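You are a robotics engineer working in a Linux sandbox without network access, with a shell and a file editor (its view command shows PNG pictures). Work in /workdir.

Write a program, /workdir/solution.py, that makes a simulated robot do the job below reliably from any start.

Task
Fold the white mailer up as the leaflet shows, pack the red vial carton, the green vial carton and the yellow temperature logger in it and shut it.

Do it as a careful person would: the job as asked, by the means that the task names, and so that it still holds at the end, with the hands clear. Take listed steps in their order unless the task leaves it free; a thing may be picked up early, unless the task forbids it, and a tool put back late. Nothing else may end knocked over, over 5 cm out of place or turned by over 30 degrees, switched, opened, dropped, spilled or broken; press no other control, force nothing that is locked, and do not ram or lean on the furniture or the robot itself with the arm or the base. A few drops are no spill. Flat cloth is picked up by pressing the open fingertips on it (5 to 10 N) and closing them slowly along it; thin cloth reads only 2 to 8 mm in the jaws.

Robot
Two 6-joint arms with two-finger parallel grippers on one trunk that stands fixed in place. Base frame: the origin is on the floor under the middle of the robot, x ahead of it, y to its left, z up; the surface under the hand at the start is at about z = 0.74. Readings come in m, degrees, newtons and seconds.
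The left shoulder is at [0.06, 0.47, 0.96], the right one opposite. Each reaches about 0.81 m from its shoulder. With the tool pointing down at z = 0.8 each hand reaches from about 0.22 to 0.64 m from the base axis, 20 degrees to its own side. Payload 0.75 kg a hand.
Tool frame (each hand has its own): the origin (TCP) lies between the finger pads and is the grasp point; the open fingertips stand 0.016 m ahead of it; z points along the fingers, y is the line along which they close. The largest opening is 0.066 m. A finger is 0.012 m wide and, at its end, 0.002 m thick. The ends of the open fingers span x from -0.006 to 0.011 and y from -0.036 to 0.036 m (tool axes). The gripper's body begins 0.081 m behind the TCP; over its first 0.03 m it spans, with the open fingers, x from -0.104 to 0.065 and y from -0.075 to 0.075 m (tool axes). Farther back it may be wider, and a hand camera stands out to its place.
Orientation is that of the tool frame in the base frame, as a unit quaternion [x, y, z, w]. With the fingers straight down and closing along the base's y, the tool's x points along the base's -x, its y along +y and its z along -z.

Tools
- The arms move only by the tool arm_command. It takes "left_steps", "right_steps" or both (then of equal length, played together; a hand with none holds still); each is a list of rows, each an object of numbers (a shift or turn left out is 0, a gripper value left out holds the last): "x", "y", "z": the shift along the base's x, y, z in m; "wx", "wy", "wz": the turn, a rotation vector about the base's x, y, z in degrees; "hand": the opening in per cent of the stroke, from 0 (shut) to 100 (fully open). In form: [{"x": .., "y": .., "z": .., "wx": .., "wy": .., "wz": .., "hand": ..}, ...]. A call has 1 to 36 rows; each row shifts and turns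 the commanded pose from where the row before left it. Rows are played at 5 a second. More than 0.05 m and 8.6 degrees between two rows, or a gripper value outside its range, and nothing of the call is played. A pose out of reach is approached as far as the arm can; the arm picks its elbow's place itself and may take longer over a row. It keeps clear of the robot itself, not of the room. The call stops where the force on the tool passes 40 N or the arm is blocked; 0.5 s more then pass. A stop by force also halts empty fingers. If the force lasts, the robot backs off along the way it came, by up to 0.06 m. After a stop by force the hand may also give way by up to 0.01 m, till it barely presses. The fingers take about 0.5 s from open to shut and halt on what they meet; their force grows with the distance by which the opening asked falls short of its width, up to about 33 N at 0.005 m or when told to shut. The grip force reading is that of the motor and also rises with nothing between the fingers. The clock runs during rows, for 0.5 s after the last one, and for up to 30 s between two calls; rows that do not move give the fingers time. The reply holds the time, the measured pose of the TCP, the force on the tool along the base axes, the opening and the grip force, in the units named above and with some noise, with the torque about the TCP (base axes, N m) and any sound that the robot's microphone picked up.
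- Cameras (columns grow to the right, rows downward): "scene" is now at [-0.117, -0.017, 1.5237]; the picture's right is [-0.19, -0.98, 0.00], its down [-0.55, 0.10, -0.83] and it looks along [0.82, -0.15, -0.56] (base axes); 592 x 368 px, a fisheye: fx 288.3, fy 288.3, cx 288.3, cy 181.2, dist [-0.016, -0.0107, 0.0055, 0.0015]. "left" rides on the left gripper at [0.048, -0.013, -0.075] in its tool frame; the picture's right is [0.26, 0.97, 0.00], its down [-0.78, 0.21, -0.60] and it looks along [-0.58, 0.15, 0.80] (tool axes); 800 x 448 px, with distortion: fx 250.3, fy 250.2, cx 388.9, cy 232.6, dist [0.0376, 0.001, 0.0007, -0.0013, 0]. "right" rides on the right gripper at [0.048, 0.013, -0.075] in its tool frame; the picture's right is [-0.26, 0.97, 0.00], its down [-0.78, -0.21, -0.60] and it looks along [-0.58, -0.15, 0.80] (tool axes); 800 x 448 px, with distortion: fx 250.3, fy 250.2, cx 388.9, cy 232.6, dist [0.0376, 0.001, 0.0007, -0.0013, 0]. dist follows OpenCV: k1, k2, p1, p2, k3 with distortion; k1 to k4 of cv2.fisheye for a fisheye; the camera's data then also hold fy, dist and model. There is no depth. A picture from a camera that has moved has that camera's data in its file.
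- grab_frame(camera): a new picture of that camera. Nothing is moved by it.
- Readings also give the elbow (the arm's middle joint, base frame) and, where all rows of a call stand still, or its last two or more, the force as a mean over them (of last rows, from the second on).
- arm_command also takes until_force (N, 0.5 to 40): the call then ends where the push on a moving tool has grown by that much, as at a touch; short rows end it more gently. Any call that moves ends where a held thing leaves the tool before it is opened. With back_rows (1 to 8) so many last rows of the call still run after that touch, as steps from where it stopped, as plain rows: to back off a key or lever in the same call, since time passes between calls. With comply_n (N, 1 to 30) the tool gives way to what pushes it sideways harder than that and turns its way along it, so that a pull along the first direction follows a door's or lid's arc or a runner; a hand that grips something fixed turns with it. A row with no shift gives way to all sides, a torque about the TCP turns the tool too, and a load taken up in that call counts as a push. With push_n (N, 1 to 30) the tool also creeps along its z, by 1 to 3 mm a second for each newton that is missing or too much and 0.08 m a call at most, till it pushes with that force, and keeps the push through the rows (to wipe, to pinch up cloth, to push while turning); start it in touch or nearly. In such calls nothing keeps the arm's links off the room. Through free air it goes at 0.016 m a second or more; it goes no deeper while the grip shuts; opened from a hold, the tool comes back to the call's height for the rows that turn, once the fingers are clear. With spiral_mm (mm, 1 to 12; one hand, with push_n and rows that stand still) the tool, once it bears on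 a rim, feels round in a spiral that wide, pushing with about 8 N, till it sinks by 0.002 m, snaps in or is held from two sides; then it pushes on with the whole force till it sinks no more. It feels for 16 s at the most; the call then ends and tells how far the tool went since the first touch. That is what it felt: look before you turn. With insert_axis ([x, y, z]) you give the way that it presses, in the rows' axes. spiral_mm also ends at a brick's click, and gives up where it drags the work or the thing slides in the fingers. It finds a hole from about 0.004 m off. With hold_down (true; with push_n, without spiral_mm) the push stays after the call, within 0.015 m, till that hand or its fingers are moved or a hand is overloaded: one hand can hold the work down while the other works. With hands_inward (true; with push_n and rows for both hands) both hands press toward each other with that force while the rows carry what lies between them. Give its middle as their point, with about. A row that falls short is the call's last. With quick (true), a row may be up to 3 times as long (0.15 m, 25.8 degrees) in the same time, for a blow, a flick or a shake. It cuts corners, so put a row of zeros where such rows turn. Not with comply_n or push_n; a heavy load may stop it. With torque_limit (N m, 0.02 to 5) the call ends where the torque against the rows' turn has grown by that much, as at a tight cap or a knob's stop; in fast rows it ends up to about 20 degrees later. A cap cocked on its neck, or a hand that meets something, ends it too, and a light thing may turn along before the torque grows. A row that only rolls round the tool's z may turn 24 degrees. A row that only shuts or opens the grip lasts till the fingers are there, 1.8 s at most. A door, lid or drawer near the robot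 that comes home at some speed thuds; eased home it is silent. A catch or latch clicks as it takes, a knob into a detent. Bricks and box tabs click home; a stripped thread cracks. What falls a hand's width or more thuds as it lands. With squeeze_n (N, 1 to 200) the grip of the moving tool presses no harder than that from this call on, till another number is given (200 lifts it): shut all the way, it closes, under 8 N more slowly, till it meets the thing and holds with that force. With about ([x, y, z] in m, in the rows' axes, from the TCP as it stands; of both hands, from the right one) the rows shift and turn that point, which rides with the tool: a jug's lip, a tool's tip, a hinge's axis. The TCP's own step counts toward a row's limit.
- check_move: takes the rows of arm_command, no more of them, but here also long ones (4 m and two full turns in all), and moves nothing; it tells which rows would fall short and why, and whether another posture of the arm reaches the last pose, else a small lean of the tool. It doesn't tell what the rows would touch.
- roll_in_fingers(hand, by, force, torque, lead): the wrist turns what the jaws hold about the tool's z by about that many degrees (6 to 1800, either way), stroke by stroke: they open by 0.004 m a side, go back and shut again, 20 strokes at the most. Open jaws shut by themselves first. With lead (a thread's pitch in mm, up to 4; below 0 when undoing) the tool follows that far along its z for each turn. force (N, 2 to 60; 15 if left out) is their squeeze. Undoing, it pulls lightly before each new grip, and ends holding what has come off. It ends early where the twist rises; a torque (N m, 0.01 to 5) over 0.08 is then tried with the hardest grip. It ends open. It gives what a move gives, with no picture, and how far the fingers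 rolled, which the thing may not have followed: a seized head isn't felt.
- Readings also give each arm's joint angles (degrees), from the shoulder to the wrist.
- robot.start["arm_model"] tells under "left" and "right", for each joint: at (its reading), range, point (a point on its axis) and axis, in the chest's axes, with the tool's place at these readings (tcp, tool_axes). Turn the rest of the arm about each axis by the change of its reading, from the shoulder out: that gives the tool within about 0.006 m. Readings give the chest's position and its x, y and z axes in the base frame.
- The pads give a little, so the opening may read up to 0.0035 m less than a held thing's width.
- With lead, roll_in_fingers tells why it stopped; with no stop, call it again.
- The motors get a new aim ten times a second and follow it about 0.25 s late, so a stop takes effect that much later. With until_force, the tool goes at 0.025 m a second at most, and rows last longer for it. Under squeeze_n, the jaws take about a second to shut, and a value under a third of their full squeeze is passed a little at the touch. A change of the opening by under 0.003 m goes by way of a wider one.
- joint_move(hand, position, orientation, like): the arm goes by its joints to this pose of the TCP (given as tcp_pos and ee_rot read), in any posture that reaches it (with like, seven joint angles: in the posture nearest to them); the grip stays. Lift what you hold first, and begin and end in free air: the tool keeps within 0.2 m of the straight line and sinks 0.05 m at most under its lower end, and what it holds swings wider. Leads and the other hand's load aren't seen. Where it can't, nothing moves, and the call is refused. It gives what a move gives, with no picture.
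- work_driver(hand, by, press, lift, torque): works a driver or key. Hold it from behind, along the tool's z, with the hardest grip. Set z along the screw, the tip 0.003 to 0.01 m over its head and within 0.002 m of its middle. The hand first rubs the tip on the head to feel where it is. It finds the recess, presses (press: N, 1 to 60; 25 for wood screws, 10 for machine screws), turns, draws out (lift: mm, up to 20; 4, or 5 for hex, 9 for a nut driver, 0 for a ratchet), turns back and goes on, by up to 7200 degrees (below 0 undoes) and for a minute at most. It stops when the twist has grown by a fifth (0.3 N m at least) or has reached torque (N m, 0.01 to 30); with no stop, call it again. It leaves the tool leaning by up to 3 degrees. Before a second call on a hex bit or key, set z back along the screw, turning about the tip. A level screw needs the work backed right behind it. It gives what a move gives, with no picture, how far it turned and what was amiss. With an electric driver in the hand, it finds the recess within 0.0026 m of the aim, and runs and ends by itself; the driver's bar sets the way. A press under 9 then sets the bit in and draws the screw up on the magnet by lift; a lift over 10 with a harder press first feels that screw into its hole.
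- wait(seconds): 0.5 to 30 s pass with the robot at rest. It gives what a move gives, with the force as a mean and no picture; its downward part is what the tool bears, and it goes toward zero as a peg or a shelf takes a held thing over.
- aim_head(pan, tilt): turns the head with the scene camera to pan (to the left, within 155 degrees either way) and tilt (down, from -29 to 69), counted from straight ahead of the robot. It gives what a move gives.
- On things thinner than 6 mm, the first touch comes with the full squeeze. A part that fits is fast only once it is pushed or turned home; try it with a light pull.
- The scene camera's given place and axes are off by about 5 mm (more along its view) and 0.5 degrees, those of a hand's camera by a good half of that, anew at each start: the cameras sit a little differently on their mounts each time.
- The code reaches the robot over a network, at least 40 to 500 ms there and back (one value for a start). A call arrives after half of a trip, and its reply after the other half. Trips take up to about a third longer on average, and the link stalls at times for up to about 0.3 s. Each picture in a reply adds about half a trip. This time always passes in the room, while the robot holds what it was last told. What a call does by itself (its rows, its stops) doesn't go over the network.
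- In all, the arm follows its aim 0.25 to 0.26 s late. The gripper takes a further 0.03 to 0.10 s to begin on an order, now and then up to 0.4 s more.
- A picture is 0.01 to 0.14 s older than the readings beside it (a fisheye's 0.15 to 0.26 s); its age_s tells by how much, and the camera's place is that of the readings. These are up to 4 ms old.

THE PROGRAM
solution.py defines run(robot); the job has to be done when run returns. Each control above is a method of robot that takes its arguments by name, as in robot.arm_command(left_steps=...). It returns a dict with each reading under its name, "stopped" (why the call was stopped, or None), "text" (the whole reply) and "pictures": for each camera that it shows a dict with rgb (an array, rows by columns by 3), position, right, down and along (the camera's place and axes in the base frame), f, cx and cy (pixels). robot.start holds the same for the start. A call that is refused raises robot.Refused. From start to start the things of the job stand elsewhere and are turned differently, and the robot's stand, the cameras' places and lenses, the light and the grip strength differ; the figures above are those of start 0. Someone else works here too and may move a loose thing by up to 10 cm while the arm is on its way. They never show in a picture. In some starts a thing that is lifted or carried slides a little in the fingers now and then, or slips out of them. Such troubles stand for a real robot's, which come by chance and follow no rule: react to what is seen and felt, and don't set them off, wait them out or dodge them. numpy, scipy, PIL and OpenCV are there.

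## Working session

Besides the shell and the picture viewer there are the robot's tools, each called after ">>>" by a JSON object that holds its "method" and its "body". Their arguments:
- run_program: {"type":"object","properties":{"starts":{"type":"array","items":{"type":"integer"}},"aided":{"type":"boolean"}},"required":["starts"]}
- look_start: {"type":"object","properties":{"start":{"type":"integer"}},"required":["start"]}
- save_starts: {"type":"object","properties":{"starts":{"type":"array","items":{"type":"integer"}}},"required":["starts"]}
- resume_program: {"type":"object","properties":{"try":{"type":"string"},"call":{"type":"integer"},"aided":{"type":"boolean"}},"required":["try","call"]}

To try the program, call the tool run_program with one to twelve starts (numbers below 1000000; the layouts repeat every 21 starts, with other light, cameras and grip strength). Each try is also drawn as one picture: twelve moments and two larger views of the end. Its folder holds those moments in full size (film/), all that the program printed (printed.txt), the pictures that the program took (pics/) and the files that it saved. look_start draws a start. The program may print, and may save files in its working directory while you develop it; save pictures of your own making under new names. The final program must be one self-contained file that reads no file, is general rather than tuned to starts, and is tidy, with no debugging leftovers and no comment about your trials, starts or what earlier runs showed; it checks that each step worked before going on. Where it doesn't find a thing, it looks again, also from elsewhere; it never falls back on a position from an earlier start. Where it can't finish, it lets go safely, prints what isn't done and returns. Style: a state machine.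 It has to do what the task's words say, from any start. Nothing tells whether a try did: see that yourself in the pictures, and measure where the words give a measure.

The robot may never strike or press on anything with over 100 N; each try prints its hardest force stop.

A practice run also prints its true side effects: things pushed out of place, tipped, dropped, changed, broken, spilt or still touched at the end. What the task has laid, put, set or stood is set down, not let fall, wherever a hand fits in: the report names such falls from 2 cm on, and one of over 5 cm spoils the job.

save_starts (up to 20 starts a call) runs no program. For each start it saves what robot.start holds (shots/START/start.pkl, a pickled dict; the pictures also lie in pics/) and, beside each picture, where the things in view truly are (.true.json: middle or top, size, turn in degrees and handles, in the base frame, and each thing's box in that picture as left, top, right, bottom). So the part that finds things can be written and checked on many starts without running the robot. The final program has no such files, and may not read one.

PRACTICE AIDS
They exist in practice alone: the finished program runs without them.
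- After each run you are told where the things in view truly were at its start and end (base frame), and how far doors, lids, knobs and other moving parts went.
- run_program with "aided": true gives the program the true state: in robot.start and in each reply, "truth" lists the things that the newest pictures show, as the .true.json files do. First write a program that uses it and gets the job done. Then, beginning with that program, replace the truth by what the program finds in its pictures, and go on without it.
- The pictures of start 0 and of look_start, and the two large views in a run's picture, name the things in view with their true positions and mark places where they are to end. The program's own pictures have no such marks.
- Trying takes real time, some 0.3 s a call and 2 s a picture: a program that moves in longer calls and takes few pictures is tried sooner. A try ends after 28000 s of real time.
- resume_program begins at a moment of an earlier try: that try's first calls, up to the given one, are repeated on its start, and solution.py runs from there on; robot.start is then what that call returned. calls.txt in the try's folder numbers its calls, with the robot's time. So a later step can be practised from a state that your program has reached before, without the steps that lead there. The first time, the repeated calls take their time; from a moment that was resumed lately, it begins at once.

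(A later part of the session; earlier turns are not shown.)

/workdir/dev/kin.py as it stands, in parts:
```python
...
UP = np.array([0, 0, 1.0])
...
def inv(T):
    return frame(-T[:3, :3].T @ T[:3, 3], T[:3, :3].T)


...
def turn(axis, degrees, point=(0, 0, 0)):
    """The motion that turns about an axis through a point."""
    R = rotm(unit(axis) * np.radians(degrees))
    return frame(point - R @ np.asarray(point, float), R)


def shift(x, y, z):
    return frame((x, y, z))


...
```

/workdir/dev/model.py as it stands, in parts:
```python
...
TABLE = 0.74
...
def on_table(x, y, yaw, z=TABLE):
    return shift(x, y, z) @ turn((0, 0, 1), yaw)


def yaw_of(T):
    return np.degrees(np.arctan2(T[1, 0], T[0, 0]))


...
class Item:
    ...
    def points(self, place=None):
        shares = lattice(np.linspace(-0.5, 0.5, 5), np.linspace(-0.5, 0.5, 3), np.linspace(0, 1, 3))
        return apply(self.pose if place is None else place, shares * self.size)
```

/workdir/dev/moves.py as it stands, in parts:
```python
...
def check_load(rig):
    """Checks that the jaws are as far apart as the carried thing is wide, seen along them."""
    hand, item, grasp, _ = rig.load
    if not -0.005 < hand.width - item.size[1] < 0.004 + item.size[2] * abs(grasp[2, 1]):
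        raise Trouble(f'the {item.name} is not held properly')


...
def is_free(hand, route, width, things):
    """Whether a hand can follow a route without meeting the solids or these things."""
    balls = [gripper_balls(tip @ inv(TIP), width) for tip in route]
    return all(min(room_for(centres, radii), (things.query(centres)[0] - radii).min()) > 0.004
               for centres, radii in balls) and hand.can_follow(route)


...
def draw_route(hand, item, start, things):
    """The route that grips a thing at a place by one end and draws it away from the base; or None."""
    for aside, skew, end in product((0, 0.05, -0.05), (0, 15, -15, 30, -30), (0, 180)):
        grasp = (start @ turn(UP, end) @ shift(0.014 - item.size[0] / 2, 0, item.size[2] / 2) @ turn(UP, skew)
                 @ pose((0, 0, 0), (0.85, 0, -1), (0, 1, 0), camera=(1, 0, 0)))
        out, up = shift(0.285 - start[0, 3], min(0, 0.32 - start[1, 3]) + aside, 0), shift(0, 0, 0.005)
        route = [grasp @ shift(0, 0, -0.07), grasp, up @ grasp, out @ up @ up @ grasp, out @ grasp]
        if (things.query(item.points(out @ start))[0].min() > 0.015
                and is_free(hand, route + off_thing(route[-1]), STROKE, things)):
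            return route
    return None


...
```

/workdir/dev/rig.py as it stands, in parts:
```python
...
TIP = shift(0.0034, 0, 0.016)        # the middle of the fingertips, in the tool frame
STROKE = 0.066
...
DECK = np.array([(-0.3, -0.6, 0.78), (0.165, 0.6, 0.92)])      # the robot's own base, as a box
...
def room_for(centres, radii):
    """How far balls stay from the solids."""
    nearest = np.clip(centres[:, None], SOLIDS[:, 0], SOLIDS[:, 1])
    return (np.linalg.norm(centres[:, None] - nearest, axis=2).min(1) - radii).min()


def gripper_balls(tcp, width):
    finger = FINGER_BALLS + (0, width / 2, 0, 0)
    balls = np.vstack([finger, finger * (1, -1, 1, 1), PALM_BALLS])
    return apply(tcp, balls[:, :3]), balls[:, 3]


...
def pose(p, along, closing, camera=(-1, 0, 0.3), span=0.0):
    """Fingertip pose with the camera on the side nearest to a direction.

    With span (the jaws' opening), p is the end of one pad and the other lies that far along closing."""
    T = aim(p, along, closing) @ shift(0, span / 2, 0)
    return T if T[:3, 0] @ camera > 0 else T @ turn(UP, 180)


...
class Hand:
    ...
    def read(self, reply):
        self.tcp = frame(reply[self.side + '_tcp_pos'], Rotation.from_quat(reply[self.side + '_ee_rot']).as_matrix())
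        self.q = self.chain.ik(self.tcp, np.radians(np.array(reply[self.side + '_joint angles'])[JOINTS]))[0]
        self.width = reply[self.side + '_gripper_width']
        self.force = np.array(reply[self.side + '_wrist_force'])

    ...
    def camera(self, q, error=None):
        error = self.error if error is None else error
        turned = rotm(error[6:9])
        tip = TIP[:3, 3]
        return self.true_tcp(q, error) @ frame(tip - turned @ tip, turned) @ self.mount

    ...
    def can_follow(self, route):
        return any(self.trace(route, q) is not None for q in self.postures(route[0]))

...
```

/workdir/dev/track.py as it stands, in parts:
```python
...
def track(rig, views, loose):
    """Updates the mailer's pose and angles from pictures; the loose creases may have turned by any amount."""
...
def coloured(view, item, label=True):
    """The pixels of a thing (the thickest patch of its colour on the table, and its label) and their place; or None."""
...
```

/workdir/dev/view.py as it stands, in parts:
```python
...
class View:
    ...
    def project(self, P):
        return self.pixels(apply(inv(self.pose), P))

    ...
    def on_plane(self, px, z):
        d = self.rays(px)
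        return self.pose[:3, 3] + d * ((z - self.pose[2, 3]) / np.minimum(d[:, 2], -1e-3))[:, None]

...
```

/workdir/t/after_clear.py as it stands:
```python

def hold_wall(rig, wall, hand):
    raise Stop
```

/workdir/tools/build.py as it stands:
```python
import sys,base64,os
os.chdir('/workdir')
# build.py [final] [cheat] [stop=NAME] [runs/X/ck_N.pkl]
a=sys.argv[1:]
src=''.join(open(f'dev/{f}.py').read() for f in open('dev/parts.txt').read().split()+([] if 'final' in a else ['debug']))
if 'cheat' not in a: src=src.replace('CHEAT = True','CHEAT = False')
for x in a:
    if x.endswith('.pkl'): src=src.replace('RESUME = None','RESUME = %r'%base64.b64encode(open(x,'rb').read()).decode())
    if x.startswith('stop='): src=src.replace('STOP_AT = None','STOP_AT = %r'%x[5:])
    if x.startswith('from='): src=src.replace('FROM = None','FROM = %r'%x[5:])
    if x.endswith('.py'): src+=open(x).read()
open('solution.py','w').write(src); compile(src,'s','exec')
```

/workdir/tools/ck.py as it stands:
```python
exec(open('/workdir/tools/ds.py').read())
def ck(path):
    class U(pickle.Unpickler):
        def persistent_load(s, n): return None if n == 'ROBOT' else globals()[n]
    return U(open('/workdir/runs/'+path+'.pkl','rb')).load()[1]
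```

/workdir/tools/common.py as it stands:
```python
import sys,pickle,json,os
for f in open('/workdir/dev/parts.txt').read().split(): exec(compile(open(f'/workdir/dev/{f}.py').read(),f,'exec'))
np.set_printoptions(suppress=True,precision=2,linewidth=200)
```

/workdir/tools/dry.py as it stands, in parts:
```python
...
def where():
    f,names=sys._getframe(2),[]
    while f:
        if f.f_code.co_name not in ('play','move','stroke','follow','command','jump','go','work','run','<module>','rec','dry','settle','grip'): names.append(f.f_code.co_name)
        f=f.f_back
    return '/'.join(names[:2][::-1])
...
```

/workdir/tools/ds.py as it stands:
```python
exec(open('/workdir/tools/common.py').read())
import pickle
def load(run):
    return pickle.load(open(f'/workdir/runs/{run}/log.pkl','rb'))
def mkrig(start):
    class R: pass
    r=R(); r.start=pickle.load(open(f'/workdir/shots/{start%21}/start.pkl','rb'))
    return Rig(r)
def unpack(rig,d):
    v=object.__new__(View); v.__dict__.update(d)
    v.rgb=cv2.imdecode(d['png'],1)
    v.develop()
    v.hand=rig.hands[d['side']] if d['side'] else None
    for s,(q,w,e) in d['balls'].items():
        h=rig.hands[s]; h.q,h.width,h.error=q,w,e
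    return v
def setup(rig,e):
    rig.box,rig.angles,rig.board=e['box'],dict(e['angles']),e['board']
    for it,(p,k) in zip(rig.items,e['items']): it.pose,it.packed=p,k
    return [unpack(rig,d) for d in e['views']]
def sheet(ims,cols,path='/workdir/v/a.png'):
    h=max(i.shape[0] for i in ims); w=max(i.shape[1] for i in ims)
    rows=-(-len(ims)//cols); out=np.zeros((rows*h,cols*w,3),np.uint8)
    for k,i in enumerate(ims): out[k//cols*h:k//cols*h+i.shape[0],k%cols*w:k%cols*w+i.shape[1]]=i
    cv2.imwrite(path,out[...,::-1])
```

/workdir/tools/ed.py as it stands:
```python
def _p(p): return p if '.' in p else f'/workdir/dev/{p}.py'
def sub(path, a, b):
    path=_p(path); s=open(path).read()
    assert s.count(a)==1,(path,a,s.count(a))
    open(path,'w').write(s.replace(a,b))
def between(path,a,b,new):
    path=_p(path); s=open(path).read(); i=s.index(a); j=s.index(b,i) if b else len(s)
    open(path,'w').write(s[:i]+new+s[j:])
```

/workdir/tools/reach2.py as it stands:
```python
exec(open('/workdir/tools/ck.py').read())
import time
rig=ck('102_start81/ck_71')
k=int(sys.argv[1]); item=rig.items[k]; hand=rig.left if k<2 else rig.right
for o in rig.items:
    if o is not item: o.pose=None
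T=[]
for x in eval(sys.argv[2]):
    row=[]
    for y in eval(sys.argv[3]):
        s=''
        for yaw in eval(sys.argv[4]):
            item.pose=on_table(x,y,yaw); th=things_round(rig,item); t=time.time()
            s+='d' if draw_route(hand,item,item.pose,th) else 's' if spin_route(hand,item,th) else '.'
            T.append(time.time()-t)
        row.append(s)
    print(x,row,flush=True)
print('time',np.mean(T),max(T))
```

>>> {"method": "resume_program", "body": {"try": "102_start79", "call": 135, "aided": true}}

```text
start 79: the program ran to its end; ended at 224 s after 41 calls; force stops 0; side effects: none; picture: runs/115_start79/film.png
truly, at the start (base frame, m): white mailer middle [0.321, -0.103, 0.741], turned -108.0 degrees; red vial carton middle [0.245, 0.258, 0.756], turned -95.0 degrees; white mailer inside top [0.325, -0.104, 0.743], turned -108.0 degrees; green vial carton middle [0.493, 0.272, 0.756], turned -64.0 degrees; yellow temperature logger middle [0.253, -0.377, 0.749], turned -103.0 degrees; white mailer right back ear middle [0.367, -0.237, 0.741], turned to 0.0 degrees (shut 90.0, open 0.0); white mailer back wall middle [0.403, -0.129, 0.741], turned to -0.0 degrees (shut 90.0, open 0.0); white mailer right outer wall middle [0.283, -0.222, 0.741], turned to -0.0 degrees (shut 90.0, open 0.0); white mailer right lid wing middle [0.451, -0.255, 0.741], turned to 0.0 degrees (shut 90.0, open 0.0); white mailer lid middle [0.483, -0.154, 0.741], turned to -0.0 degrees (shut 90.0, open 0.0); white mailer right wall top middle [0.273, -0.255, 0.741], turned to 0.0 degrees (shut 90.0, open 0.0); white mailer right inner wall middle [0.262, -0.288, 0.741], turned to 0.0 degrees (shut 90.0, open 0.0); white mailer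 left back ear middle [0.436, -0.02, 0.741], turned to 0.0 degrees (shut 90.0, open 0.0); white mailer front wall middle [0.24, -0.077, 0.741], turned to 0.0 degrees (shut 90.0, open 0.0); white mailer tuck flap middle [0.559, -0.179, 0.741], turned to -0.0 degrees (shut 90.0, open 0.0); white mailer left lid wing middle [0.515, -0.054, 0.741], turned to 0.0 degrees (shut 90.0, open 0.0)
truly, at the end (base frame, m): white mailer middle [0.335, -0.042, 0.741], turned -101.0 degrees; red vial carton middle [0.262, 0.31, 0.756], turned -180.0 degrees; white mailer inside top [0.339, -0.042, 0.743], turned -101.0 degrees; green vial carton middle [0.527, 0.314, 0.756], turned 0.0 degrees; yellow temperature logger middle [0.167, -0.331, 0.749], turned -125.0 degrees; white mailer right inner wall middle [0.297, -0.232, 0.742], turned to -0.0 degrees (shut 90.0, open 0.0); white mailer left inner wall middle [0.373, 0.149, 0.742], turned to -0.0 degrees (shut 90.0, open 0.0); white mailer right wall top middle [0.304, -0.198, 0.742], turned to -0.0 degrees (shut 90.0, open 0.0); white mailer left wall top middle [0.366, 0.115, 0.742], turned to -0.0 degrees (shut 90.0, open 0.0); white mailer right outer wall middle [0.311, -0.164, 0.742], turned to 0.0 degrees (shut 90.0, open 0.0); white mailer right back ear middle [0.395, -0.17, 0.742], turned to 0.0 degrees (shut 90.0, open 0.0); white mailer left outer wall middle [0.36, 0.081, 0.742], turned to 0.0 degrees (shut 90.0, open 0.0); white mailer left front ear middle [0.275, 0.086, 0.742], turned to 0.0 degrees (shut 90.0, open 0.0); white mailer right lid wing middle [0.481, -0.178, 0.742], turned to 0.1 degrees (shut 90.0, open 0.0); white mailer right front ear middle [0.23, -0.137, 0.742], turned to 0.0 degrees (shut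 90.0, open 0.0); white mailer left back ear middle [0.44, 0.054, 0.742], turned to 0.0 degrees (shut 90.0, open 0.0)
truly, parts that move: white mailer right back ear turns from 90 (shut) to 0 (open) degrees: 0 at the start, 0 to 0 on the way, 0 at the end; white mailer back wall turns from 90 (shut) to 0 (open) degrees: -0 at the start, -0 to -0 on the way, -0 at the end; white mailer right outer wall turns from 90 (shut) to 0 (open) degrees: -0 at the start, -0 to -0 on the way, 0 at the end; white mailer right lid wing turns from 90 (shut) to 0 (open) degrees: 0 at the start, 0 to 0.1 on the way, 0.1 at the end; white mailer lid turns from 90 (shut) to 0 (open) degrees: -0 at the start, -0 to -0 on the way, -0 at the end; white mailer right wall top turns from 90 (shut) to 0 (open) degrees: 0 at the start, 0 to 0 on the way, -0 at the end; white mailer right inner wall turns from 90 (shut) to 0 (open) degrees: 0 at the start, 0 to 0 on the way, -0 at the end; white mailer left back ear turns from 90 (shut) to 0 (open) degrees: 0 at the start, 0 to 0 on the way, 0 at the end
@135 END back wall 176 Rbe=0 back=0 Router=0 Rwing=0 lid=-0 Rtop=-0 Rinner=-0 Lbe=0 front=0 tuck=-0 Lwing=0 Linner=-0 Rfe=0 Louter=0 Ltop=-0 Lfe=0 cpu 9
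```

```bash
cd /workdir; cat runs/115_start79/trace.txt | cut -c1-200 | tail -60
```

```text
== back wall @135 t176
136 back_off/resume L -61,285,206 off -1,0,-1 F -1,0,-3 w65.9 R -13,-344,8 off 0,-1,-1 F -3,-1,2 w0.2 [white 335,-42,1,-101,0] [red 262,310,16,-180,0] [green 527,314,16,0,0] [yellow 181,-339,9,-106,0]
137 back_off/resume
138 back_off/grip R -13,-344,8 off 0,0,0 F 0,2,-3 w14.0
139 recover/back_off R -12,-326,80 off 0,1,1 F -0,-1,-8 w14.0
140 recover/back_off R -13,-326,109 off -0,1,1 F 1,-0,-7 w14.0
141 watch/travel L -60,285,206 off 0,0,-0 F -0,-1,-1 w65.9 R 56,-284,207 off 69,43,98 F -4,4,1 w14.0
142 travel/grip
  #0 q0.96 box 335,-43,-12 moved -0,0,-0 front=1 back=0 lid=-0 tuck=0 Lfe=1 Lbe=0 Louter=1 Ltop=-2 Linner=1 Lwing=0 Rfe=2 Rbe=1 Router=1 Rtop=0 Rinner=-1 Rwing=1 ERR -0,-2,-0.5 
146 approach/travel R -15,-286,60 off -71,-1,-147 F -6,-6,3 w66.1
  #1 item yello sure=False moved 79 ERR -3,2,5
149 travel/grip R -14,-284,60 off 1,1,0 F -6,-8,3 w40.1
150 approach/travel R -22,-342,69 off -7,-57,9 F 10,2,-5 w40.1
  #2 item yello sure=False moved 6 ERR 3,1,1
153 approach/travel R -24,-336,71 off -2,6,2 F -9,-3,2 w40.1
  #3 item yello sure=False moved 1 ERR 2,1,-2
156 approach/travel R -26,-354,70 off -2,-18,-1 F 9,2,-5 w40.1
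  #4 item yello sure=True moved 1 ERR 3,1,-2
158 draw_out/grip R -26,-354,69 off 0,0,-0 F 9,1,-6 w0.0
159 draw_out/descend R -60,-350,31 off 2,0,0 F 4,-0,5 w0.0
160 descend/settle R -62,-349,30 off 0,1,-1 F 4,-1,5 w0.0
161 descend/settle R -61,-350,30 off 1,-0,-1 F -8,-1,4 w0.0
162 draw_out/descend R -60,-349,18 off 2,1,-1 F -5,-1,6 w0.0
163 draw_out/descend R -60,-350,13 off 2,0,-1 F -6,-2,5 w0.0
164 draw_out/descend R -60,-350,8 off 2,0,-1 F -5,-2,5 w0.0
165 make_ready/draw_out R -91,-345,9 off 4,1,0 F 8,1,-8 w0.0 [yellow 168,-334,9,-124,0]
166 make_ready/draw_out R -22,-355,75 off 1,-1,-0 F -2,-1,-8 w39.9 [yellow 167,-331,9,-125,0]
  #5 item yello sure=False moved 15 ERR 2,3,1
169 watch/travel R 58,-284,202 off 82,69,127 F 9,-0,-4 w39.9
170 travel/grip L -59,285,207 off 1,1,1 F 1,-0,-2 w65.9 R 58,-285,202 off -0,-0,-0 F -3,0,-1 w65.9
  #6 q0.96 box 335,-43,-12 moved -0,-0,-0  ERR -0,-2,-0.5 
  #7 q0.96 box 335,-43,-12 moved -0,0,0  ERR -0,-2,-0.5 
```

```bash
cd /workdir; cat > t/opt.py <<'EOF'
exec(open('/workdir/tools/ck.py').read())
rig=ck('102_start81/ck_71'); item=rig.items[2]; hand=rig.right
for x in (0.16,0.17,0.18):
  for yaw in (50,60,70,80,90):
    start=on_table(x,-0.339,yaw); out=[]
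    for pitch in (0.85,1.2,1.6,2.2):
      best=(-9,)
      for skew,end in product((0,15,-15,30,-30,36,-36),(0,180)):
        grasp=(start@turn(UP,end)@shift(0.014-0.03,0,0.009)@turn(UP,skew)@pose((0,0,0),(pitch,0,-1),(0,1,0),camera=(1,0,0)))
        c,r=gripper_balls(grasp@inv(TIP),STROKE)
        room=room_for(c,r)
        if room>best[0]:
            nearest=np.clip(c,*DECK); k=(np.linalg.norm(c-nearest,axis=1)-r).argmin()
            best=(room,skew,k,(c[:,2]-r-TABLE)[10:].min(),hand.can_follow([grasp@shift(0,0,-0.07),grasp,shift(0.285-x,0,0.01)@grasp]))
      out.append(f'{best[0]*1e3:4.0f} s{best[1]} b{best[2]} z{best[3]*1e3:.0f} {int(best[4])}')
    print(x,yaw,' | '.join(out))
EOF
python3 t/opt.py
```

```text
0.16 50    3 s-36 b15 z17 1 |   10 s-36 b2 z-10 1 |   14 s-36 b1 z-32 1 |   17 s-36 b1 z-53 1
0.16 60   -5 s-36 b2 z17 1 |    0 s-36 b2 z-10 1 |    5 s-36 b2 z-32 1 |    9 s-36 b2 z-53 1
0.16 70  -12 s-36 b2 z17 1 |   -7 s-36 b2 z-10 1 |   -2 s-36 b3 z-32 1 |    2 s-36 b3 z-53 1
0.16 80  -22 s-36 b3 z17 1 |  -20 s-36 b3 z-10 1 |  -17 s-36 b3 z-32 1 |  -10 s-36 b3 z-53 1
0.16 90  -30 s30 b10 z17 1 |  -26 s-36 b14 z-10 1 |  -26 s36 b9 z-32 1 |  -23 s-36 b4 z-53 1
0.17 50   13 s-36 b15 z17 1 |   18 s-36 b1 z-10 1 |   21 s-36 b1 z-32 1 |   24 s-36 b1 z-53 1
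0.17 60    4 s-36 b2 z17 1 |    9 s-36 b2 z-10 1 |   13 s-36 b2 z-32 1 |   17 s-36 b1 z-53 1
0.17 70   -6 s-36 b2 z17 1 |   -1 s-36 b2 z-10 1 |    4 s-36 b2 z-32 1 |    8 s-36 b2 z-53 1
0.17 80  -15 s-36 b3 z17 1 |  -10 s-36 b3 z-10 1 |   -7 s-36 b3 z-32 1 |   -2 s-36 b3 z-53 1
0.17 90  -25 s36 b9 z17 1 |  -22 s36 b8 z-10 1 |  -20 s36 b8 z-32 1 |  -14 s-36 b4 z-53 1
0.18 50   23 s-36 b15 z17 1 |   27 s-36 b1 z-10 1 |   29 s-36 b1 z-32 1 |   30 s-36 b0 z-53 1
0.18 60   14 s-36 b2 z17 1 |   19 s-36 b1 z-10 1 |   21 s-36 b1 z-32 1 |   24 s-36 b1 z-53 1
0.18 70    3 s-36 b2 z17 1 |    8 s-36 b2 z-10 1 |   12 s-36 b2 z-32 1 |   16 s-36 b2 z-53 1
0.18 80   -8 s-36 b2 z17 1 |   -2 s-36 b2 z-10 1 |    2 s-36 b2 z-32 1 |    7 s-36 b2 z-53 1
0.18 90  -19 s36 b8 z17 1 |  -15 s36 b8 z-10 1 |  -12 s36 b8 z-32 1 |   -7 s36 b8 z-53 1
```

```bash
cd /workdir; python3 - <<'EOF'
exec(open('/workdir/tools/ed.py').read())
sub('moves', "(0, 15, -15, 30, -30), (0, 180)):", "(0, 15, -15, 27, -27, 37, -37), (0, 180)):")
sub('moves', "pose((0, 0, 0), (0.85, 0, -1), (0, 1, 0), camera=(1, 0, 0)))", "pose((0, -skew / 2e4, 0), (0.9, 0, -1), (0, 1, 0), camera=(1, 0, 0)))")
sub('moves', '''    if not -0.005 < hand.width - item.size[1] < 0.004 + item.size[2] * abs(grasp[2, 1]):''',
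'''    if not item.size[1] - 0.005 < hand.width < np.abs(grasp[:3, 1] @ item.pose[:3, :3]) @ item.size + 0.004:''')
EOF
python3 tools/build.py; python3 tools/reach2.py 2 "(0.16,0.165,0.17,0.175,0.181,0.187,0.195,0.205)" "(-0.339,)" "range(40,141,5)"; python3 tools/build.py runs/102_start79/ck_135.pkl t/after_clear.py
```

```text
0.16 ['ddd...............ddd']
0.165 ['dddd.............dddd']
0.17 ['ddddd...........ddddd']
0.175 ['ddddddsss...sssdddddd']
0.181 ['dddddddsssssssddddddd']
0.187 ['ddddddddsssssdddddddd']
0.195 ['dddddddddsssddddddddd']
0.205 ['ddddddddddddddddddddd']
time 0.05018435347647894 0.35405445098876953
```

>>> {"method": "resume_program", "body": {"try": "102_start79", "call": 135, "aided": true}}

```text
start 79: the program ran to its end; ended at 234 s after 50 calls; force stops 0; side effects: none; picture: runs/116_start79/film.png
truly, at the start (base frame, m): white mailer middle [0.321, -0.103, 0.741], turned -108.0 degrees; red vial carton middle [0.245, 0.258, 0.756], turned -95.0 degrees; white mailer inside top [0.325, -0.104, 0.743], turned -108.0 degrees; green vial carton middle [0.493, 0.272, 0.756], turned -64.0 degrees; yellow temperature logger middle [0.253, -0.377, 0.749], turned -103.0 degrees; white mailer right back ear middle [0.367, -0.237, 0.741], turned to 0.0 degrees (shut 90.0, open 0.0); white mailer back wall middle [0.403, -0.129, 0.741], turned to -0.0 degrees (shut 90.0, open 0.0); white mailer right outer wall middle [0.283, -0.222, 0.741], turned to -0.0 degrees (shut 90.0, open 0.0); white mailer right lid wing middle [0.451, -0.255, 0.741], turned to 0.0 degrees (shut 90.0, open 0.0); white mailer lid middle [0.483, -0.154, 0.741], turned to -0.0 degrees (shut 90.0, open 0.0); white mailer right wall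 top middle [0.273, -0.255, 0.741], turned to 0.0 degrees (shut 90.0, open 0.0); white mailer right inner wall middle [0.262, -0.288, 0.741], turned to 0.0 degrees (shut 90.0, open 0.0); white mailer left back ear middle [0.436, -0.02, 0.741], turned to 0.0 degrees (shut 90.0, open 0.0); white mailer front wall middle [0.24, -0.077, 0.741], turned to 0.0 degrees (shut 90.0, open 0.0); white mailer tuck flap middle [0.559, -0.179, 0.741], turned to -0.0 degrees (shut 90.0, open 0.0); white mailer left lid wing middle [0.515, -0.054, 0.741], turned to 0.0 degrees (shut 90.0, open 0.0)
truly, at the end (base frame, m): white mailer middle [0.335, -0.042, 0.741], turned -101.0 degrees; red vial carton middle [0.262, 0.31, 0.756], turned -180.0 degrees; white mailer inside top [0.339, -0.042, 0.743], turned -101.0 degrees; green vial carton middle [0.527, 0.314, 0.756], turned 0.0 degrees; yellow temperature logger middle [0.167, -0.33, 0.749], turned -124.0 degrees; white mailer right inner wall middle [0.297, -0.232, 0.742], turned to -0.0 degrees (shut 90.0, open 0.0); white mailer left inner wall middle [0.373, 0.149, 0.742], turned to -0.0 degrees (shut 90.0, open 0.0); white mailer right wall top middle [0.304, -0.198, 0.742], turned to -0.0 degrees (shut 90.0, open 0.0); white mailer left wall top middle [0.366, 0.115, 0.742], turned to -0.0 degrees (shut 90.0, open 0.0); white mailer right outer wall middle [0.311, -0.164, 0.742], turned to 0.0 degrees (shut 90.0, open 0.0); white mailer right back ear middle [0.395, -0.17, 0.742], turned to 0.0 degrees (shut 90.0, open 0.0); white mailer left outer wall middle [0.36, 0.081, 0.742], turned to 0.0 degrees (shut 90.0, open 0.0); white mailer left front ear middle [0.275, 0.086, 0.742], turned to 0.0 degrees (shut 90.0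, open 0.0); white mailer right lid wing middle [0.481, -0.178, 0.742], turned to 0.1 degrees (shut 90.0, open 0.0); white mailer right front ear middle [0.23, -0.137, 0.742], turned to 0.0 degrees (shut 90.0, open 0.0); white mailer left back ear middle [0.44, 0.054, 0.742], turned to 0.0 degrees (shut 90.0, open 0.0)
truly, parts that move: white mailer right back ear turns from 90 (shut) to 0 (open) degrees: 0 at the start, 0 to 0 on the way, 0 at the end; white mailer back wall turns from 90 (shut) to 0 (open) degrees: -0 at the start, -0 to -0 on the way, -0 at the end; white mailer right outer wall turns from 90 (shut) to 0 (open) degrees: -0 at the start, -0 to -0 on the way, 0 at the end; white mailer right lid wing turns from 90 (shut) to 0 (open) degrees: 0 at the start, 0 to 0.1 on the way, 0.1 at the end; white mailer lid turns from 90 (shut) to 0 (open) degrees: -0 at the start, -0 to -0 on the way, -0 at the end; white mailer right wall top turns from 90 (shut) to 0 (open) degrees: 0 at the start, 0 to 0 on the way, -0 at the end; white mailer right inner wall turns from 90 (shut) to 0 (open) degrees: 0 at the start, 0 to 0 on the way, -0 at the end; white mailer left back ear turns from 90 (shut) to 0 (open) degrees: 0 at the start, 0 to 0 on the way, 0 at the end
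@135 END back wall 185 Rbe=0 back=0 Router=0 Rwing=0 lid=-0 Rtop=-0 Rinner=-0 Lbe=0 front=0 tuck=-0 Lwing=0 Linner=-0 Rfe=0 Louter=0 Ltop=-0 Lfe=0 cpu 9
```

```bash
cd /workdir; cat $(ls -d runs/116_*)/trace.txt | cut -c1-170 | tail -n +9 | head -90
```

```text
  #0 q0.96 box 335,-43,-12 moved -0,0,-0 front=1 back=0 lid=-0 tuck=0 Lfe=1 Lbe=0 Louter=1 Ltop=-2 Linner=1 Lwing=0 Rfe=1 Rbe=1 Router=1 Rtop=0 Rinner=-1 Rwing=1 ERR -0,-
146 approach/travel R -15,-284,59 off -71,-0,-148 F -6,-7,2 w66.1
  #1 item yello sure=False moved 78 ERR -4,3,5
149 travel/grip R -14,-283,59 off 1,1,1 F -6,-8,3 w40.1
150 approach/travel R -22,-297,67 off -8,-12,9 F 10,3,-6 w40.1
  #2 item yello sure=False moved 5 ERR 1,1,1
153 approach/travel R -23,-333,69 off -1,-36,2 F 3,1,-2 w40.1
  #3 item yello sure=True moved 1 ERR 2,1,-2
155 draw_out/grip R -24,-334,69 off -1,-1,-0 F 4,2,-2 w0.0
156 draw_out/descend R -60,-348,31 off 2,1,0 F 3,1,5 w0.0
157 descend/settle R -63,-348,30 off -1,0,-1 F 3,-1,2 w0.0
158 descend/settle R -63,-349,31 off -1,-1,0 F 5,0,-10 w0.0
159 draw_out/descend R -61,-348,18 off 1,1,-1 F -5,-2,7 w0.0
160 draw_out/descend R -61,-348,13 off 1,0,-1 F -6,-1,6 w0.0
161 draw_out/descend R -60,-347,8 off 2,1,-1 F -5,-2,7 w0.0
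162 make_ready/draw_out R -90,-343,9 off 3,2,0 F 8,1,-7 w0.0 [yellow 168,-334,9,-124,0]
163 make_ready/draw_out R -23,-353,74 off 1,-1,-0 F -2,0,-7 w40.2 [yellow 167,-330,9,-124,0]
  #4 item yello sure=False moved 16 ERR 2,2,-0
166 watch/travel R 59,-284,202 off 82,68,127 F 8,-1,-4 w40.2
167 travel/grip R 59,-284,202 off -0,-0,-0 F -3,0,-1 w66.1
  #5 q0.95 box 335,-43,-12 moved 0,-0,0  ERR -0,-2,-0.5 
171 approach/travel L -59,285,207 off 1,1,1 F 1,0,-1 w65.9 R -59,-283,59 off -118,1,-143 F -7,-5,2 w66.1
  #6 item yello sure=False moved 7 ERR -4,5,9
174 approach/travel R -61,-272,59 off -2,11,-0 F -7,-5,3 w66.1
  #7 item yello sure=False moved 6 ERR -8,9,18
177 travel/grip R -61,-271,59 off 0,0,0 F -6,-5,2 w39.9
178 approach/travel R -31,-324,66 off 30,-52,7 F 8,4,-5 w39.9
  #8 item yello sure=False moved 12 ERR 1,1,-0
181 watch/travel R 57,-284,203 off 88,40,137 F 10,-2,-3 w39.9
182 travel/grip R 57,-284,203 off 0,-1,-0 F -3,0,-1 w65.9
  #9 q0.96 box 335,-43,-12 moved -0,-0,-0  ERR -0,-2,-0.5 
```

```bash
cd /workdir; sed -n '/^def coloured/,/^def notice/p' dev/track.py; cat > t/pv.py <<'EOF'
exec(open('/workdir/tools/ds.py').read())
L=load(sys.argv[1])['log']
ims=[]
for k in sys.argv[2].split(','):
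    for d in L[int(k)]['views']: ims.append(cv2.imdecode(d['png'],1))
sheet(ims,2)
EOF
python3 t/pv.py 116_start79 6,7,8
```

```text
def coloured(view, item, label=True):
    """The pixels of a thing (the thickest patch of its colour on the table, and its label) and their place; or None."""
    coarse = view.rgb[::4, ::4]
    rgb = view.rgb / np.median(coarse / (coarse.mean(2, keepdims=True) + 1), (0, 1))
    hue, saturation, value = cv2.split(cv2.cvtColor(np.float32(rgb), cv2.COLOR_RGB2HSV))
    vivid = (saturation > item.vivid) & (saturation * value > 18)
    mask = vivid & (np.abs((hue - item.hue + 180) % 360 - 180) < item.spread)
    px = np.argwhere(mask)[:, ::-1]
    if len(px) < 12:
        return None
    places = view.on_plane(px, TABLE + 0.02)
    pixel = np.linalg.norm(places - view.pose[:3, 3], axis=1) / view.focal[0]
    depth = (cv2.distanceTransform(np.uint8(mask), cv2.DIST_L2, 3)[mask] - 0.6) * pixel
    depth *= ((places[:, :2] > (0.08, -0.65)) & (places[:, :2] < (0.75, 0.52))).all(1)
    k = np.argmax(depth)
    if depth[k] < 0.003:
        return None
    near = np.zeros_like(mask)
    near[mask] = np.linalg.norm(places - places[k], axis=1) < 0.085
    reach = int(0.07 / pixel[k])
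    around = view.light[max(0, px[k, 1] - reach):px[k, 1] + reach, max(0, px[k, 0] - reach):px[k, 0] + reach]
    for pixels in (near | (view.light > np.percentile(around, 60) + 0.3) & label & view.fisheye, near):
        labels = cv2.connectedComponents(cv2.dilate(np.uint8(pixels), np.ones((3, 3))))[1]
        found = np.argwhere(pixels & (labels == labels[px[k, 1], px[k, 0]]))[:, ::-1].astype(float)
        places = view.on_plane(found, TABLE + 0.02)
        if np.linalg.norm(places - places.mean(0), axis=1).max() < 0.07:
            break
    return found, places.mean(0)


def fit_item(item, view, patch, z=TABLE):
    """The pose at which a thing's outline fits its patch in a picture, and the share of the outline that does."""
    angles = np.radians(np.arange(0, 360, 15))
    ways = np.array([np.cos(angles), np.sin(angles)])
    corners = lattice((-0.5, 0.5), (-0.5, 0.5), (0, 1)) * item.size
    px, middle = patch
    best, pixel = np.r_[middle[:2], 0], np.linalg.norm(middle - view.pose[:3, 3]) / view.focal[0]
    for far, swing in ((0.036, 1.6), (0.008, 0.25), (0.002, 0.06)):
        steps = np.linspace(-1, 1, 15)
        trials = best + lattice(far * steps, far * steps, swing * steps)
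        flat = trials[:, :1] + 1j * trials[:, 1:2] + np.exp(1j * trials[:, 2:]) * (corners[:, 0] + 1j * corners[:, 1])
        points = np.stack([flat.real, flat.imag, 0 * flat.real + z + corners[:, 2]], -1)
        beyond = (view.project(points) @ ways).max(1) - (px @ ways).max(0) - 0.2
        misses = beyond * pixel / (0.001 + pixel / 2 + far / 10)
        cost = np.hypot(1, misses) * np.where(misses > 0, 1, 2) - (misses <= 0)      # a part may be hidden
        k = np.argmin(cost.sum(1))
        best = trials[k]
    return on_table(*best[:2], np.degrees(best[2]), z), (np.abs(misses[k]) < 2.5).mean()


def notice(rig, item, view):
```

View /workdir/v/a.png

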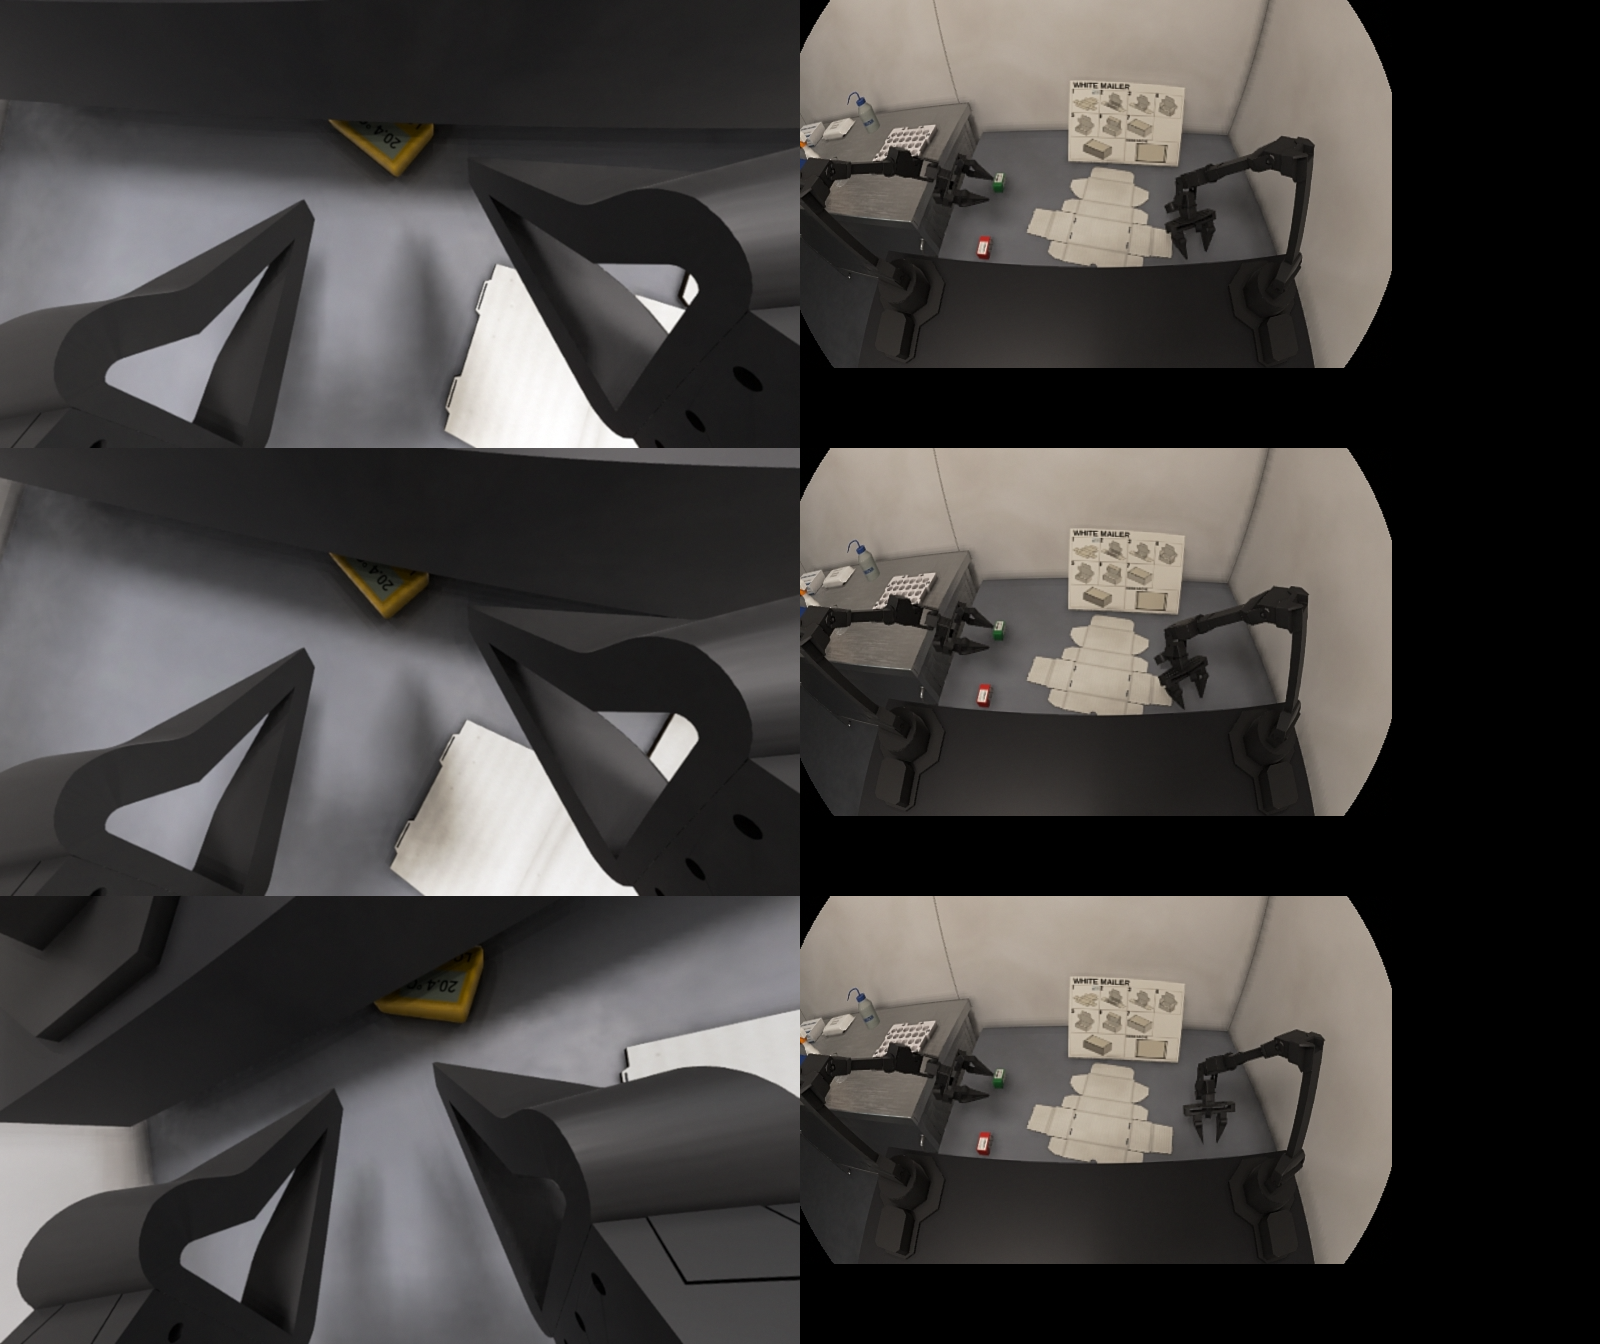

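```bash
cd /workdir; cat > t/edge.py <<'EOF'
exec(open('/workdir/tools/ds.py').read())
rig=mkrig(79); L=load('116_start79')['log']
for k,pts in ((6,[(100,103),(400,122),(700,128)]),(7,[(100,25),(330,103),(600,157)]),(8,[(250,185),(400,97),(520,25)])):
    v=setup(rig,L[k])[0]
    print(v.pose[:3,3].round(3).tolist(),[v.on_plane(np.array(pts,float),z)[:,0].round(3).tolist() for z in (0.758,0.78,0.8)])
EOF
python3 t/edge.py; cat tools/regress.py | head -40
```

```text
[0.241, -0.288, 0.897] [[0.166, 0.169, 0.17], [0.178, 0.18, 0.181], [0.189, 0.191, 0.191]]
[0.238, -0.273, 0.898] [[0.149, 0.169, 0.171], [0.163, 0.179, 0.181], [0.176, 0.189, 0.191]]
[0.269, -0.325, 0.9] [[0.176, 0.17, 0.167], [0.191, 0.185, 0.183], [0.204, 0.199, 0.197]]
exec(open('/workdir/tools/ds.py').read())
run=sys.argv[1]; D=load(run); rig=mkrig(int(run.split('start')[1])); worst=0
for k,e in list(enumerate(D['log']))[::6]:
    if 'got' in e and 'loose' in e:
        rig.locked=e.get('locked',[]); views=setup(rig,e); track(rig,views,e['loose'])
        print(k,f"{gap(rig.box,e['got'][0])[0]*1e3:.2f}",f"{max(abs(rig.angles[n]-e['got'][1][n]) for n in CREASES):.1f}",end=' | ')
for k,e in enumerate(D['log']):
    if 'item' in e:
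        views=setup(rig,e); it=[i for i in rig.items if i.name==e['item']][0]; p=coloured(views[0],it); T=fit_item(it,views[0],p)[0]
        print('item',f'{gap(T,it.pose)[0]*1e3:.1f}',end=' ')
r=mkrig(3); v=View(r.robot.start['pictures']['left']); h=r.left
print(np.round(gap(fit_mount(v,h.mount_read,h.width),h.mount_read),4))
```

```bash
cd /workdir; python3 - <<'EOF'
exec(open('/workdir/tools/ed.py').read())
sub('track', '''        beyond = (view.project(points) @ ways).max(1) - (px @ ways).max(0) - 0.2
        misses = beyond * pixel / (0.001 + pixel / 2 + far / 10)
        cost = np.hypot(1, misses) * np.where(misses > 0, 1, 2) - (misses <= 0)      # a part may be hidden
''', '''        beyond = (view.project(points) @ ways - (px @ ways).max(0) - 0.2) * pixel / (0.001 + pixel / 2 + far / 10)
        misses = beyond.max(1)
        shown = np.where(behind_base(view, points)[..., None], np.minimum(beyond, beyond / 10), beyond).max(1)
        cost = np.hypot(1, shown) * np.where(shown > 0, 1, 2) - (shown <= 0)      # a finger may hide a part
''')
sub('track', "def fit_item(", '''def behind_base(view, points):
    """Which of these points on the table the robot's own base hides from a camera."""
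    eye = view.pose[:3, 3]
    x_at = lambda z: eye[0] + (points[..., 0] - eye[0]) * max(0, eye[2] - z) / (eye[2] - points[..., 2])
    return np.minimum(x_at(TABLE + 0.022), x_at(DECK[1, 2])) < DECK[1, 0] + 0.005


def fit_item(''')
EOF
python3 tools/build.py; cat > t/fits.py <<'EOF'
exec(open('/workdir/tools/ds.py').read())
import glob
_bb=behind_base
for run in sys.argv[1:]:
    D=load(run); rig=mkrig(int(run.split('start')[1]))
    for k,e in enumerate(D['log']):
        if 'item' in e and e['item'] in e['truth']:
            views=setup(rig,e); it=[i for i in rig.items if i.name==e['item']][0]; t=e['truth'][it.name]; T0=on_table(*t['centre'][:2],t['yaw'])
            if T0[0,3]>0.275: continue
            for v in views:
                p=coloured(v,it)
                if not p: continue
                s=''
                for f in (lambda v,p: p[...,0]<-9,_bb):
                    behind_base=f; T,q=fit_item(it,v,p); d=inv(T0)@T
                    s+=f' | {d[0,3]*1e3:3.0f},{d[1,3]*1e3:3.0f},{(yaw_of(d)+90)%180-90:3.0f} q{q:.2f}'
                print(run,k,it.name[0],f'{T0[0,3]:.3f}','hand' if v.hand else 'head',s)
EOF
python3 t/fits.py 115_start79 116_start79 105_start79 106_start81 102_start81 108_start116
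```

```text
115_start79 1 y 0.181 hand  |  -3,  2,  5 q0.46 |   0, -4,  2 q0.42
115_start79 2 y 0.181 hand  |   3,  1,  1 q0.71 |   3, -3,  2 q0.62
115_start79 3 y 0.181 hand  |   2,  1, -2 q0.75 |   2, -3,  2 q0.62
115_start79 4 y 0.181 hand  |   3,  1, -2 q0.79 |   3, -3,  2 q0.62
115_start79 5 y 0.167 hand  |   2,  3,  1 q0.58 |   3, -2, -1 q0.58
116_start79 1 y 0.181 hand  |  -4,  3,  5 q0.46 |  -0, -4,  8 q0.46
116_start79 2 y 0.181 hand  |   1,  1,  1 q0.75 |   2, -4,  2 q0.62
116_start79 3 y 0.181 hand  |   2,  1, -2 q0.83 |   2, -3,  3 q0.62
116_start79 4 y 0.167 hand  |   2,  2, -0 q0.58 |   3, -2,  1 q0.58
116_start79 6 y 0.167 hand  |  -4,  5,  9 q0.38 |   2, -2, -1 q0.58
116_start79 7 y 0.167 hand  |  -8,  9, 18 q0.33 |   2, -2, -1 q0.54
116_start79 8 y 0.167 hand  |   1,  1, -0 q0.71 |   3, -2, -0 q0.58
105_start79 1 y 0.181 hand  |   0, -1, -2 q0.75 |   2, -5,  7 q0.62
105_start79 2 y 0.181 hand  |   1, -1, -2 q0.79 |   2, -5,  7 q0.62
105_start79 4 y 0.181 hand  |  -1, -2, -3 q0.88 |   0, -2, -1 q0.83
106_start81 1 y 0.204 hand  |  -3,  1,  3 q0.92 |  -3,  1,  3 q0.92
106_start81 3 r 0.236 hand  |  -1, -0,  0 q1.00 |  -1, -0,  0 q1.00
102_start81 2 y 0.237 hand  |  -0,  4,  3 q0.92 |  -0,  4,  3 q0.92
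102_start81 4 y 0.204 hand  |  -3,  1, -0 q1.00 |  -3,  1, -0 q1.00
102_start81 6 y 0.204 hand  |  -3,  2,  1 q1.00 |  -3,  2,  1 q1.00
102_start81 8 y 0.204 hand  |  -3,  1,  1 q1.00 |  -3,  1,  1 q1.00
102_start81 10 y 0.204 hand  |  -3,  2,  1 q1.00 |  -3,  2,  1 q1.00
102_start81 12 y 0.204 hand  |  -3,  1,  1 q1.00 |  -3,  1,  1 q1.00
102_start81 14 y 0.204 hand  |  -3,  1,  1 q1.00 |  -3,  1,  1 q1.00
108_start116 2 r 0.209 hand  |   1,  6, -0 q0.96 |   1,  6, -0 q0.96
108_start116 3 r 0.209 hand  |   2,  7,  1 q0.96 |   2,  7,  1 q0.96
```

```bash
cd /workdir; cat > t/fits2.py <<'EOF'
exec(open('/workdir/tools/ds.py').read())
src=open('/workdir/dev/track.py').read(); src=src[src.index('def behind_base'):src.index('def notice')]
cases=[]
for run in ('115_start79','116_start79','105_start79'):
    D=load(run); rig=mkrig(79)
    for k,e in enumerate(D['log']):
        if 'item' in e:
            v=setup(rig,e)[0]; it=rig.items[2]; t=e['truth'][it.name]; cases.append((v,it,coloured(v,it),on_table(*t['centre'][:2],t['yaw'])))
for w in ('1','2','3','5','10'):
    for m in ('0.005','0','-0.005'):
        exec(src.replace('beyond / 10','beyond / '+w).replace('+ 0.005','+ '+m)); E=[]
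        for v,it,p,T0 in cases:
            d=inv(T0)@fit_item(it,v,p)[0]; E.append((d[0,3]*1e3,d[1,3]*1e3,(yaw_of(d)+90)%180-90))
        E=np.array(E); print(w,m,E.mean(0).round(1),E.std(0).round(1),np.abs(E).max(0).round(1))
        if w=='1': break
EOF
python3 t/fits2.py
```

```text
1 0.005 [0.  1.3 1.6] [3.1 2.8 5.3] [ 8.1  8.8 18.5]
2 0.005 [ 1.7 -1.4 -0.2] [1.5 1.  3. ] [3.4 4.2 7.2]
2 0 [ 2.  -1.2 -1.2] [1.3 1.1 2.2] [3.4 4.2 5.6]
2 -0.005 [ 2.  -1.2 -2.4] [1.3 1.3 2.2] [3.5 4.2 7.7]
3 0.005 [ 1.9 -2.4  1.8] [1.4 1.1 3.6] [3.4 4.3 7.7]
3 0 [ 2.1 -1.9 -0.1] [1.4 1.4 4.6] [ 3.6  4.2 10.8]
3 -0.005 [ 2.2 -1.6 -2.3] [1.1 1.2 2. ] [3.4 4.2 7.2]
5 0.005 [ 1.9 -3.   2. ] [1.2 0.9 2.7] [3.4 4.6 7.2]
5 0 [ 2.1 -2.2  0.2] [1.3 1.4 4.5] [3.4 4.6 9.7]
5 -0.005 [ 2.6 -1.9 -3.5] [1.4 0.9 2.5] [5.2 4.2 7.7]
10 0.005 [ 2.  -3.2  1.9] [1.1 0.9 2.9] [3.4 4.6 7.6]
10 0 [ 2.3 -2.2 -0.8] [1.1 1.3 3.8] [3.5 4.5 9.7]
10 -0.005 [ 2.5 -1.8 -3.6] [1.5 1.  2.6] [5.2 4.2 7.7]
```

```bash
cd /workdir; python3 - <<'EOF'
exec(open('/workdir/tools/ed.py').read())
sub('track','beyond / 10','beyond / 2'); sub('track','< DECK[1, 0] + 0.005','< DECK[1, 0]')
sub('moves','''    return all(min(room_for(centres, radii), (things.query(centres)[0] - radii).min()) > 0.004
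               for centres, radii in balls) and hand.can_follow(route)''','''    return all(room_for(centres, radii) > 0 and (things.query(centres)[0] - radii).min() > 0.004
               for centres, radii in balls) and hand.can_follow(route)''')
sub('moves','''        out, up = shift(0.285 - start[0, 3], min(0, 0.32 - start[1, 3]) + aside, 0), shift(0, 0, 0.005)
        route = [grasp @ shift(0, 0, -0.07), grasp, up @ grasp, out @ up @ up @ grasp, out @ grasp]
''','''        out = shift(0.285 - start[0, 3], min(0, 0.32 - start[1, 3]) + aside, 0)
        route = [grasp @ shift(0, 0, -0.07), grasp, shift(0, 0, 0.006) @ out @ grasp, out @ grasp]
''')
EOF
python3 tools/build.py; python3 tools/reach2.py 2 "(0.16,0.165,0.17,0.175,0.181,0.187,0.195,0.205)" "(-0.339,)" "range(40,141,5)"; python3 tools/build.py runs/102_start79/ck_135.pkl t/after_clear.py
```

```text
0.16 ['dddd.............dddd']
0.165 ['ddddd...........ddddd']
0.17 ['dddddd.........dddddd']
0.175 ['dddddddsss.sssddddddd']
0.181 ['ddddddddsssssdddddddd']
0.187 ['dddddddddsssddddddddd']
0.195 ['ddddddddddsdddddddddd']
0.205 ['ddddddddddddddddddddd']
time 0.044370331934520175 0.3166310787200928
```

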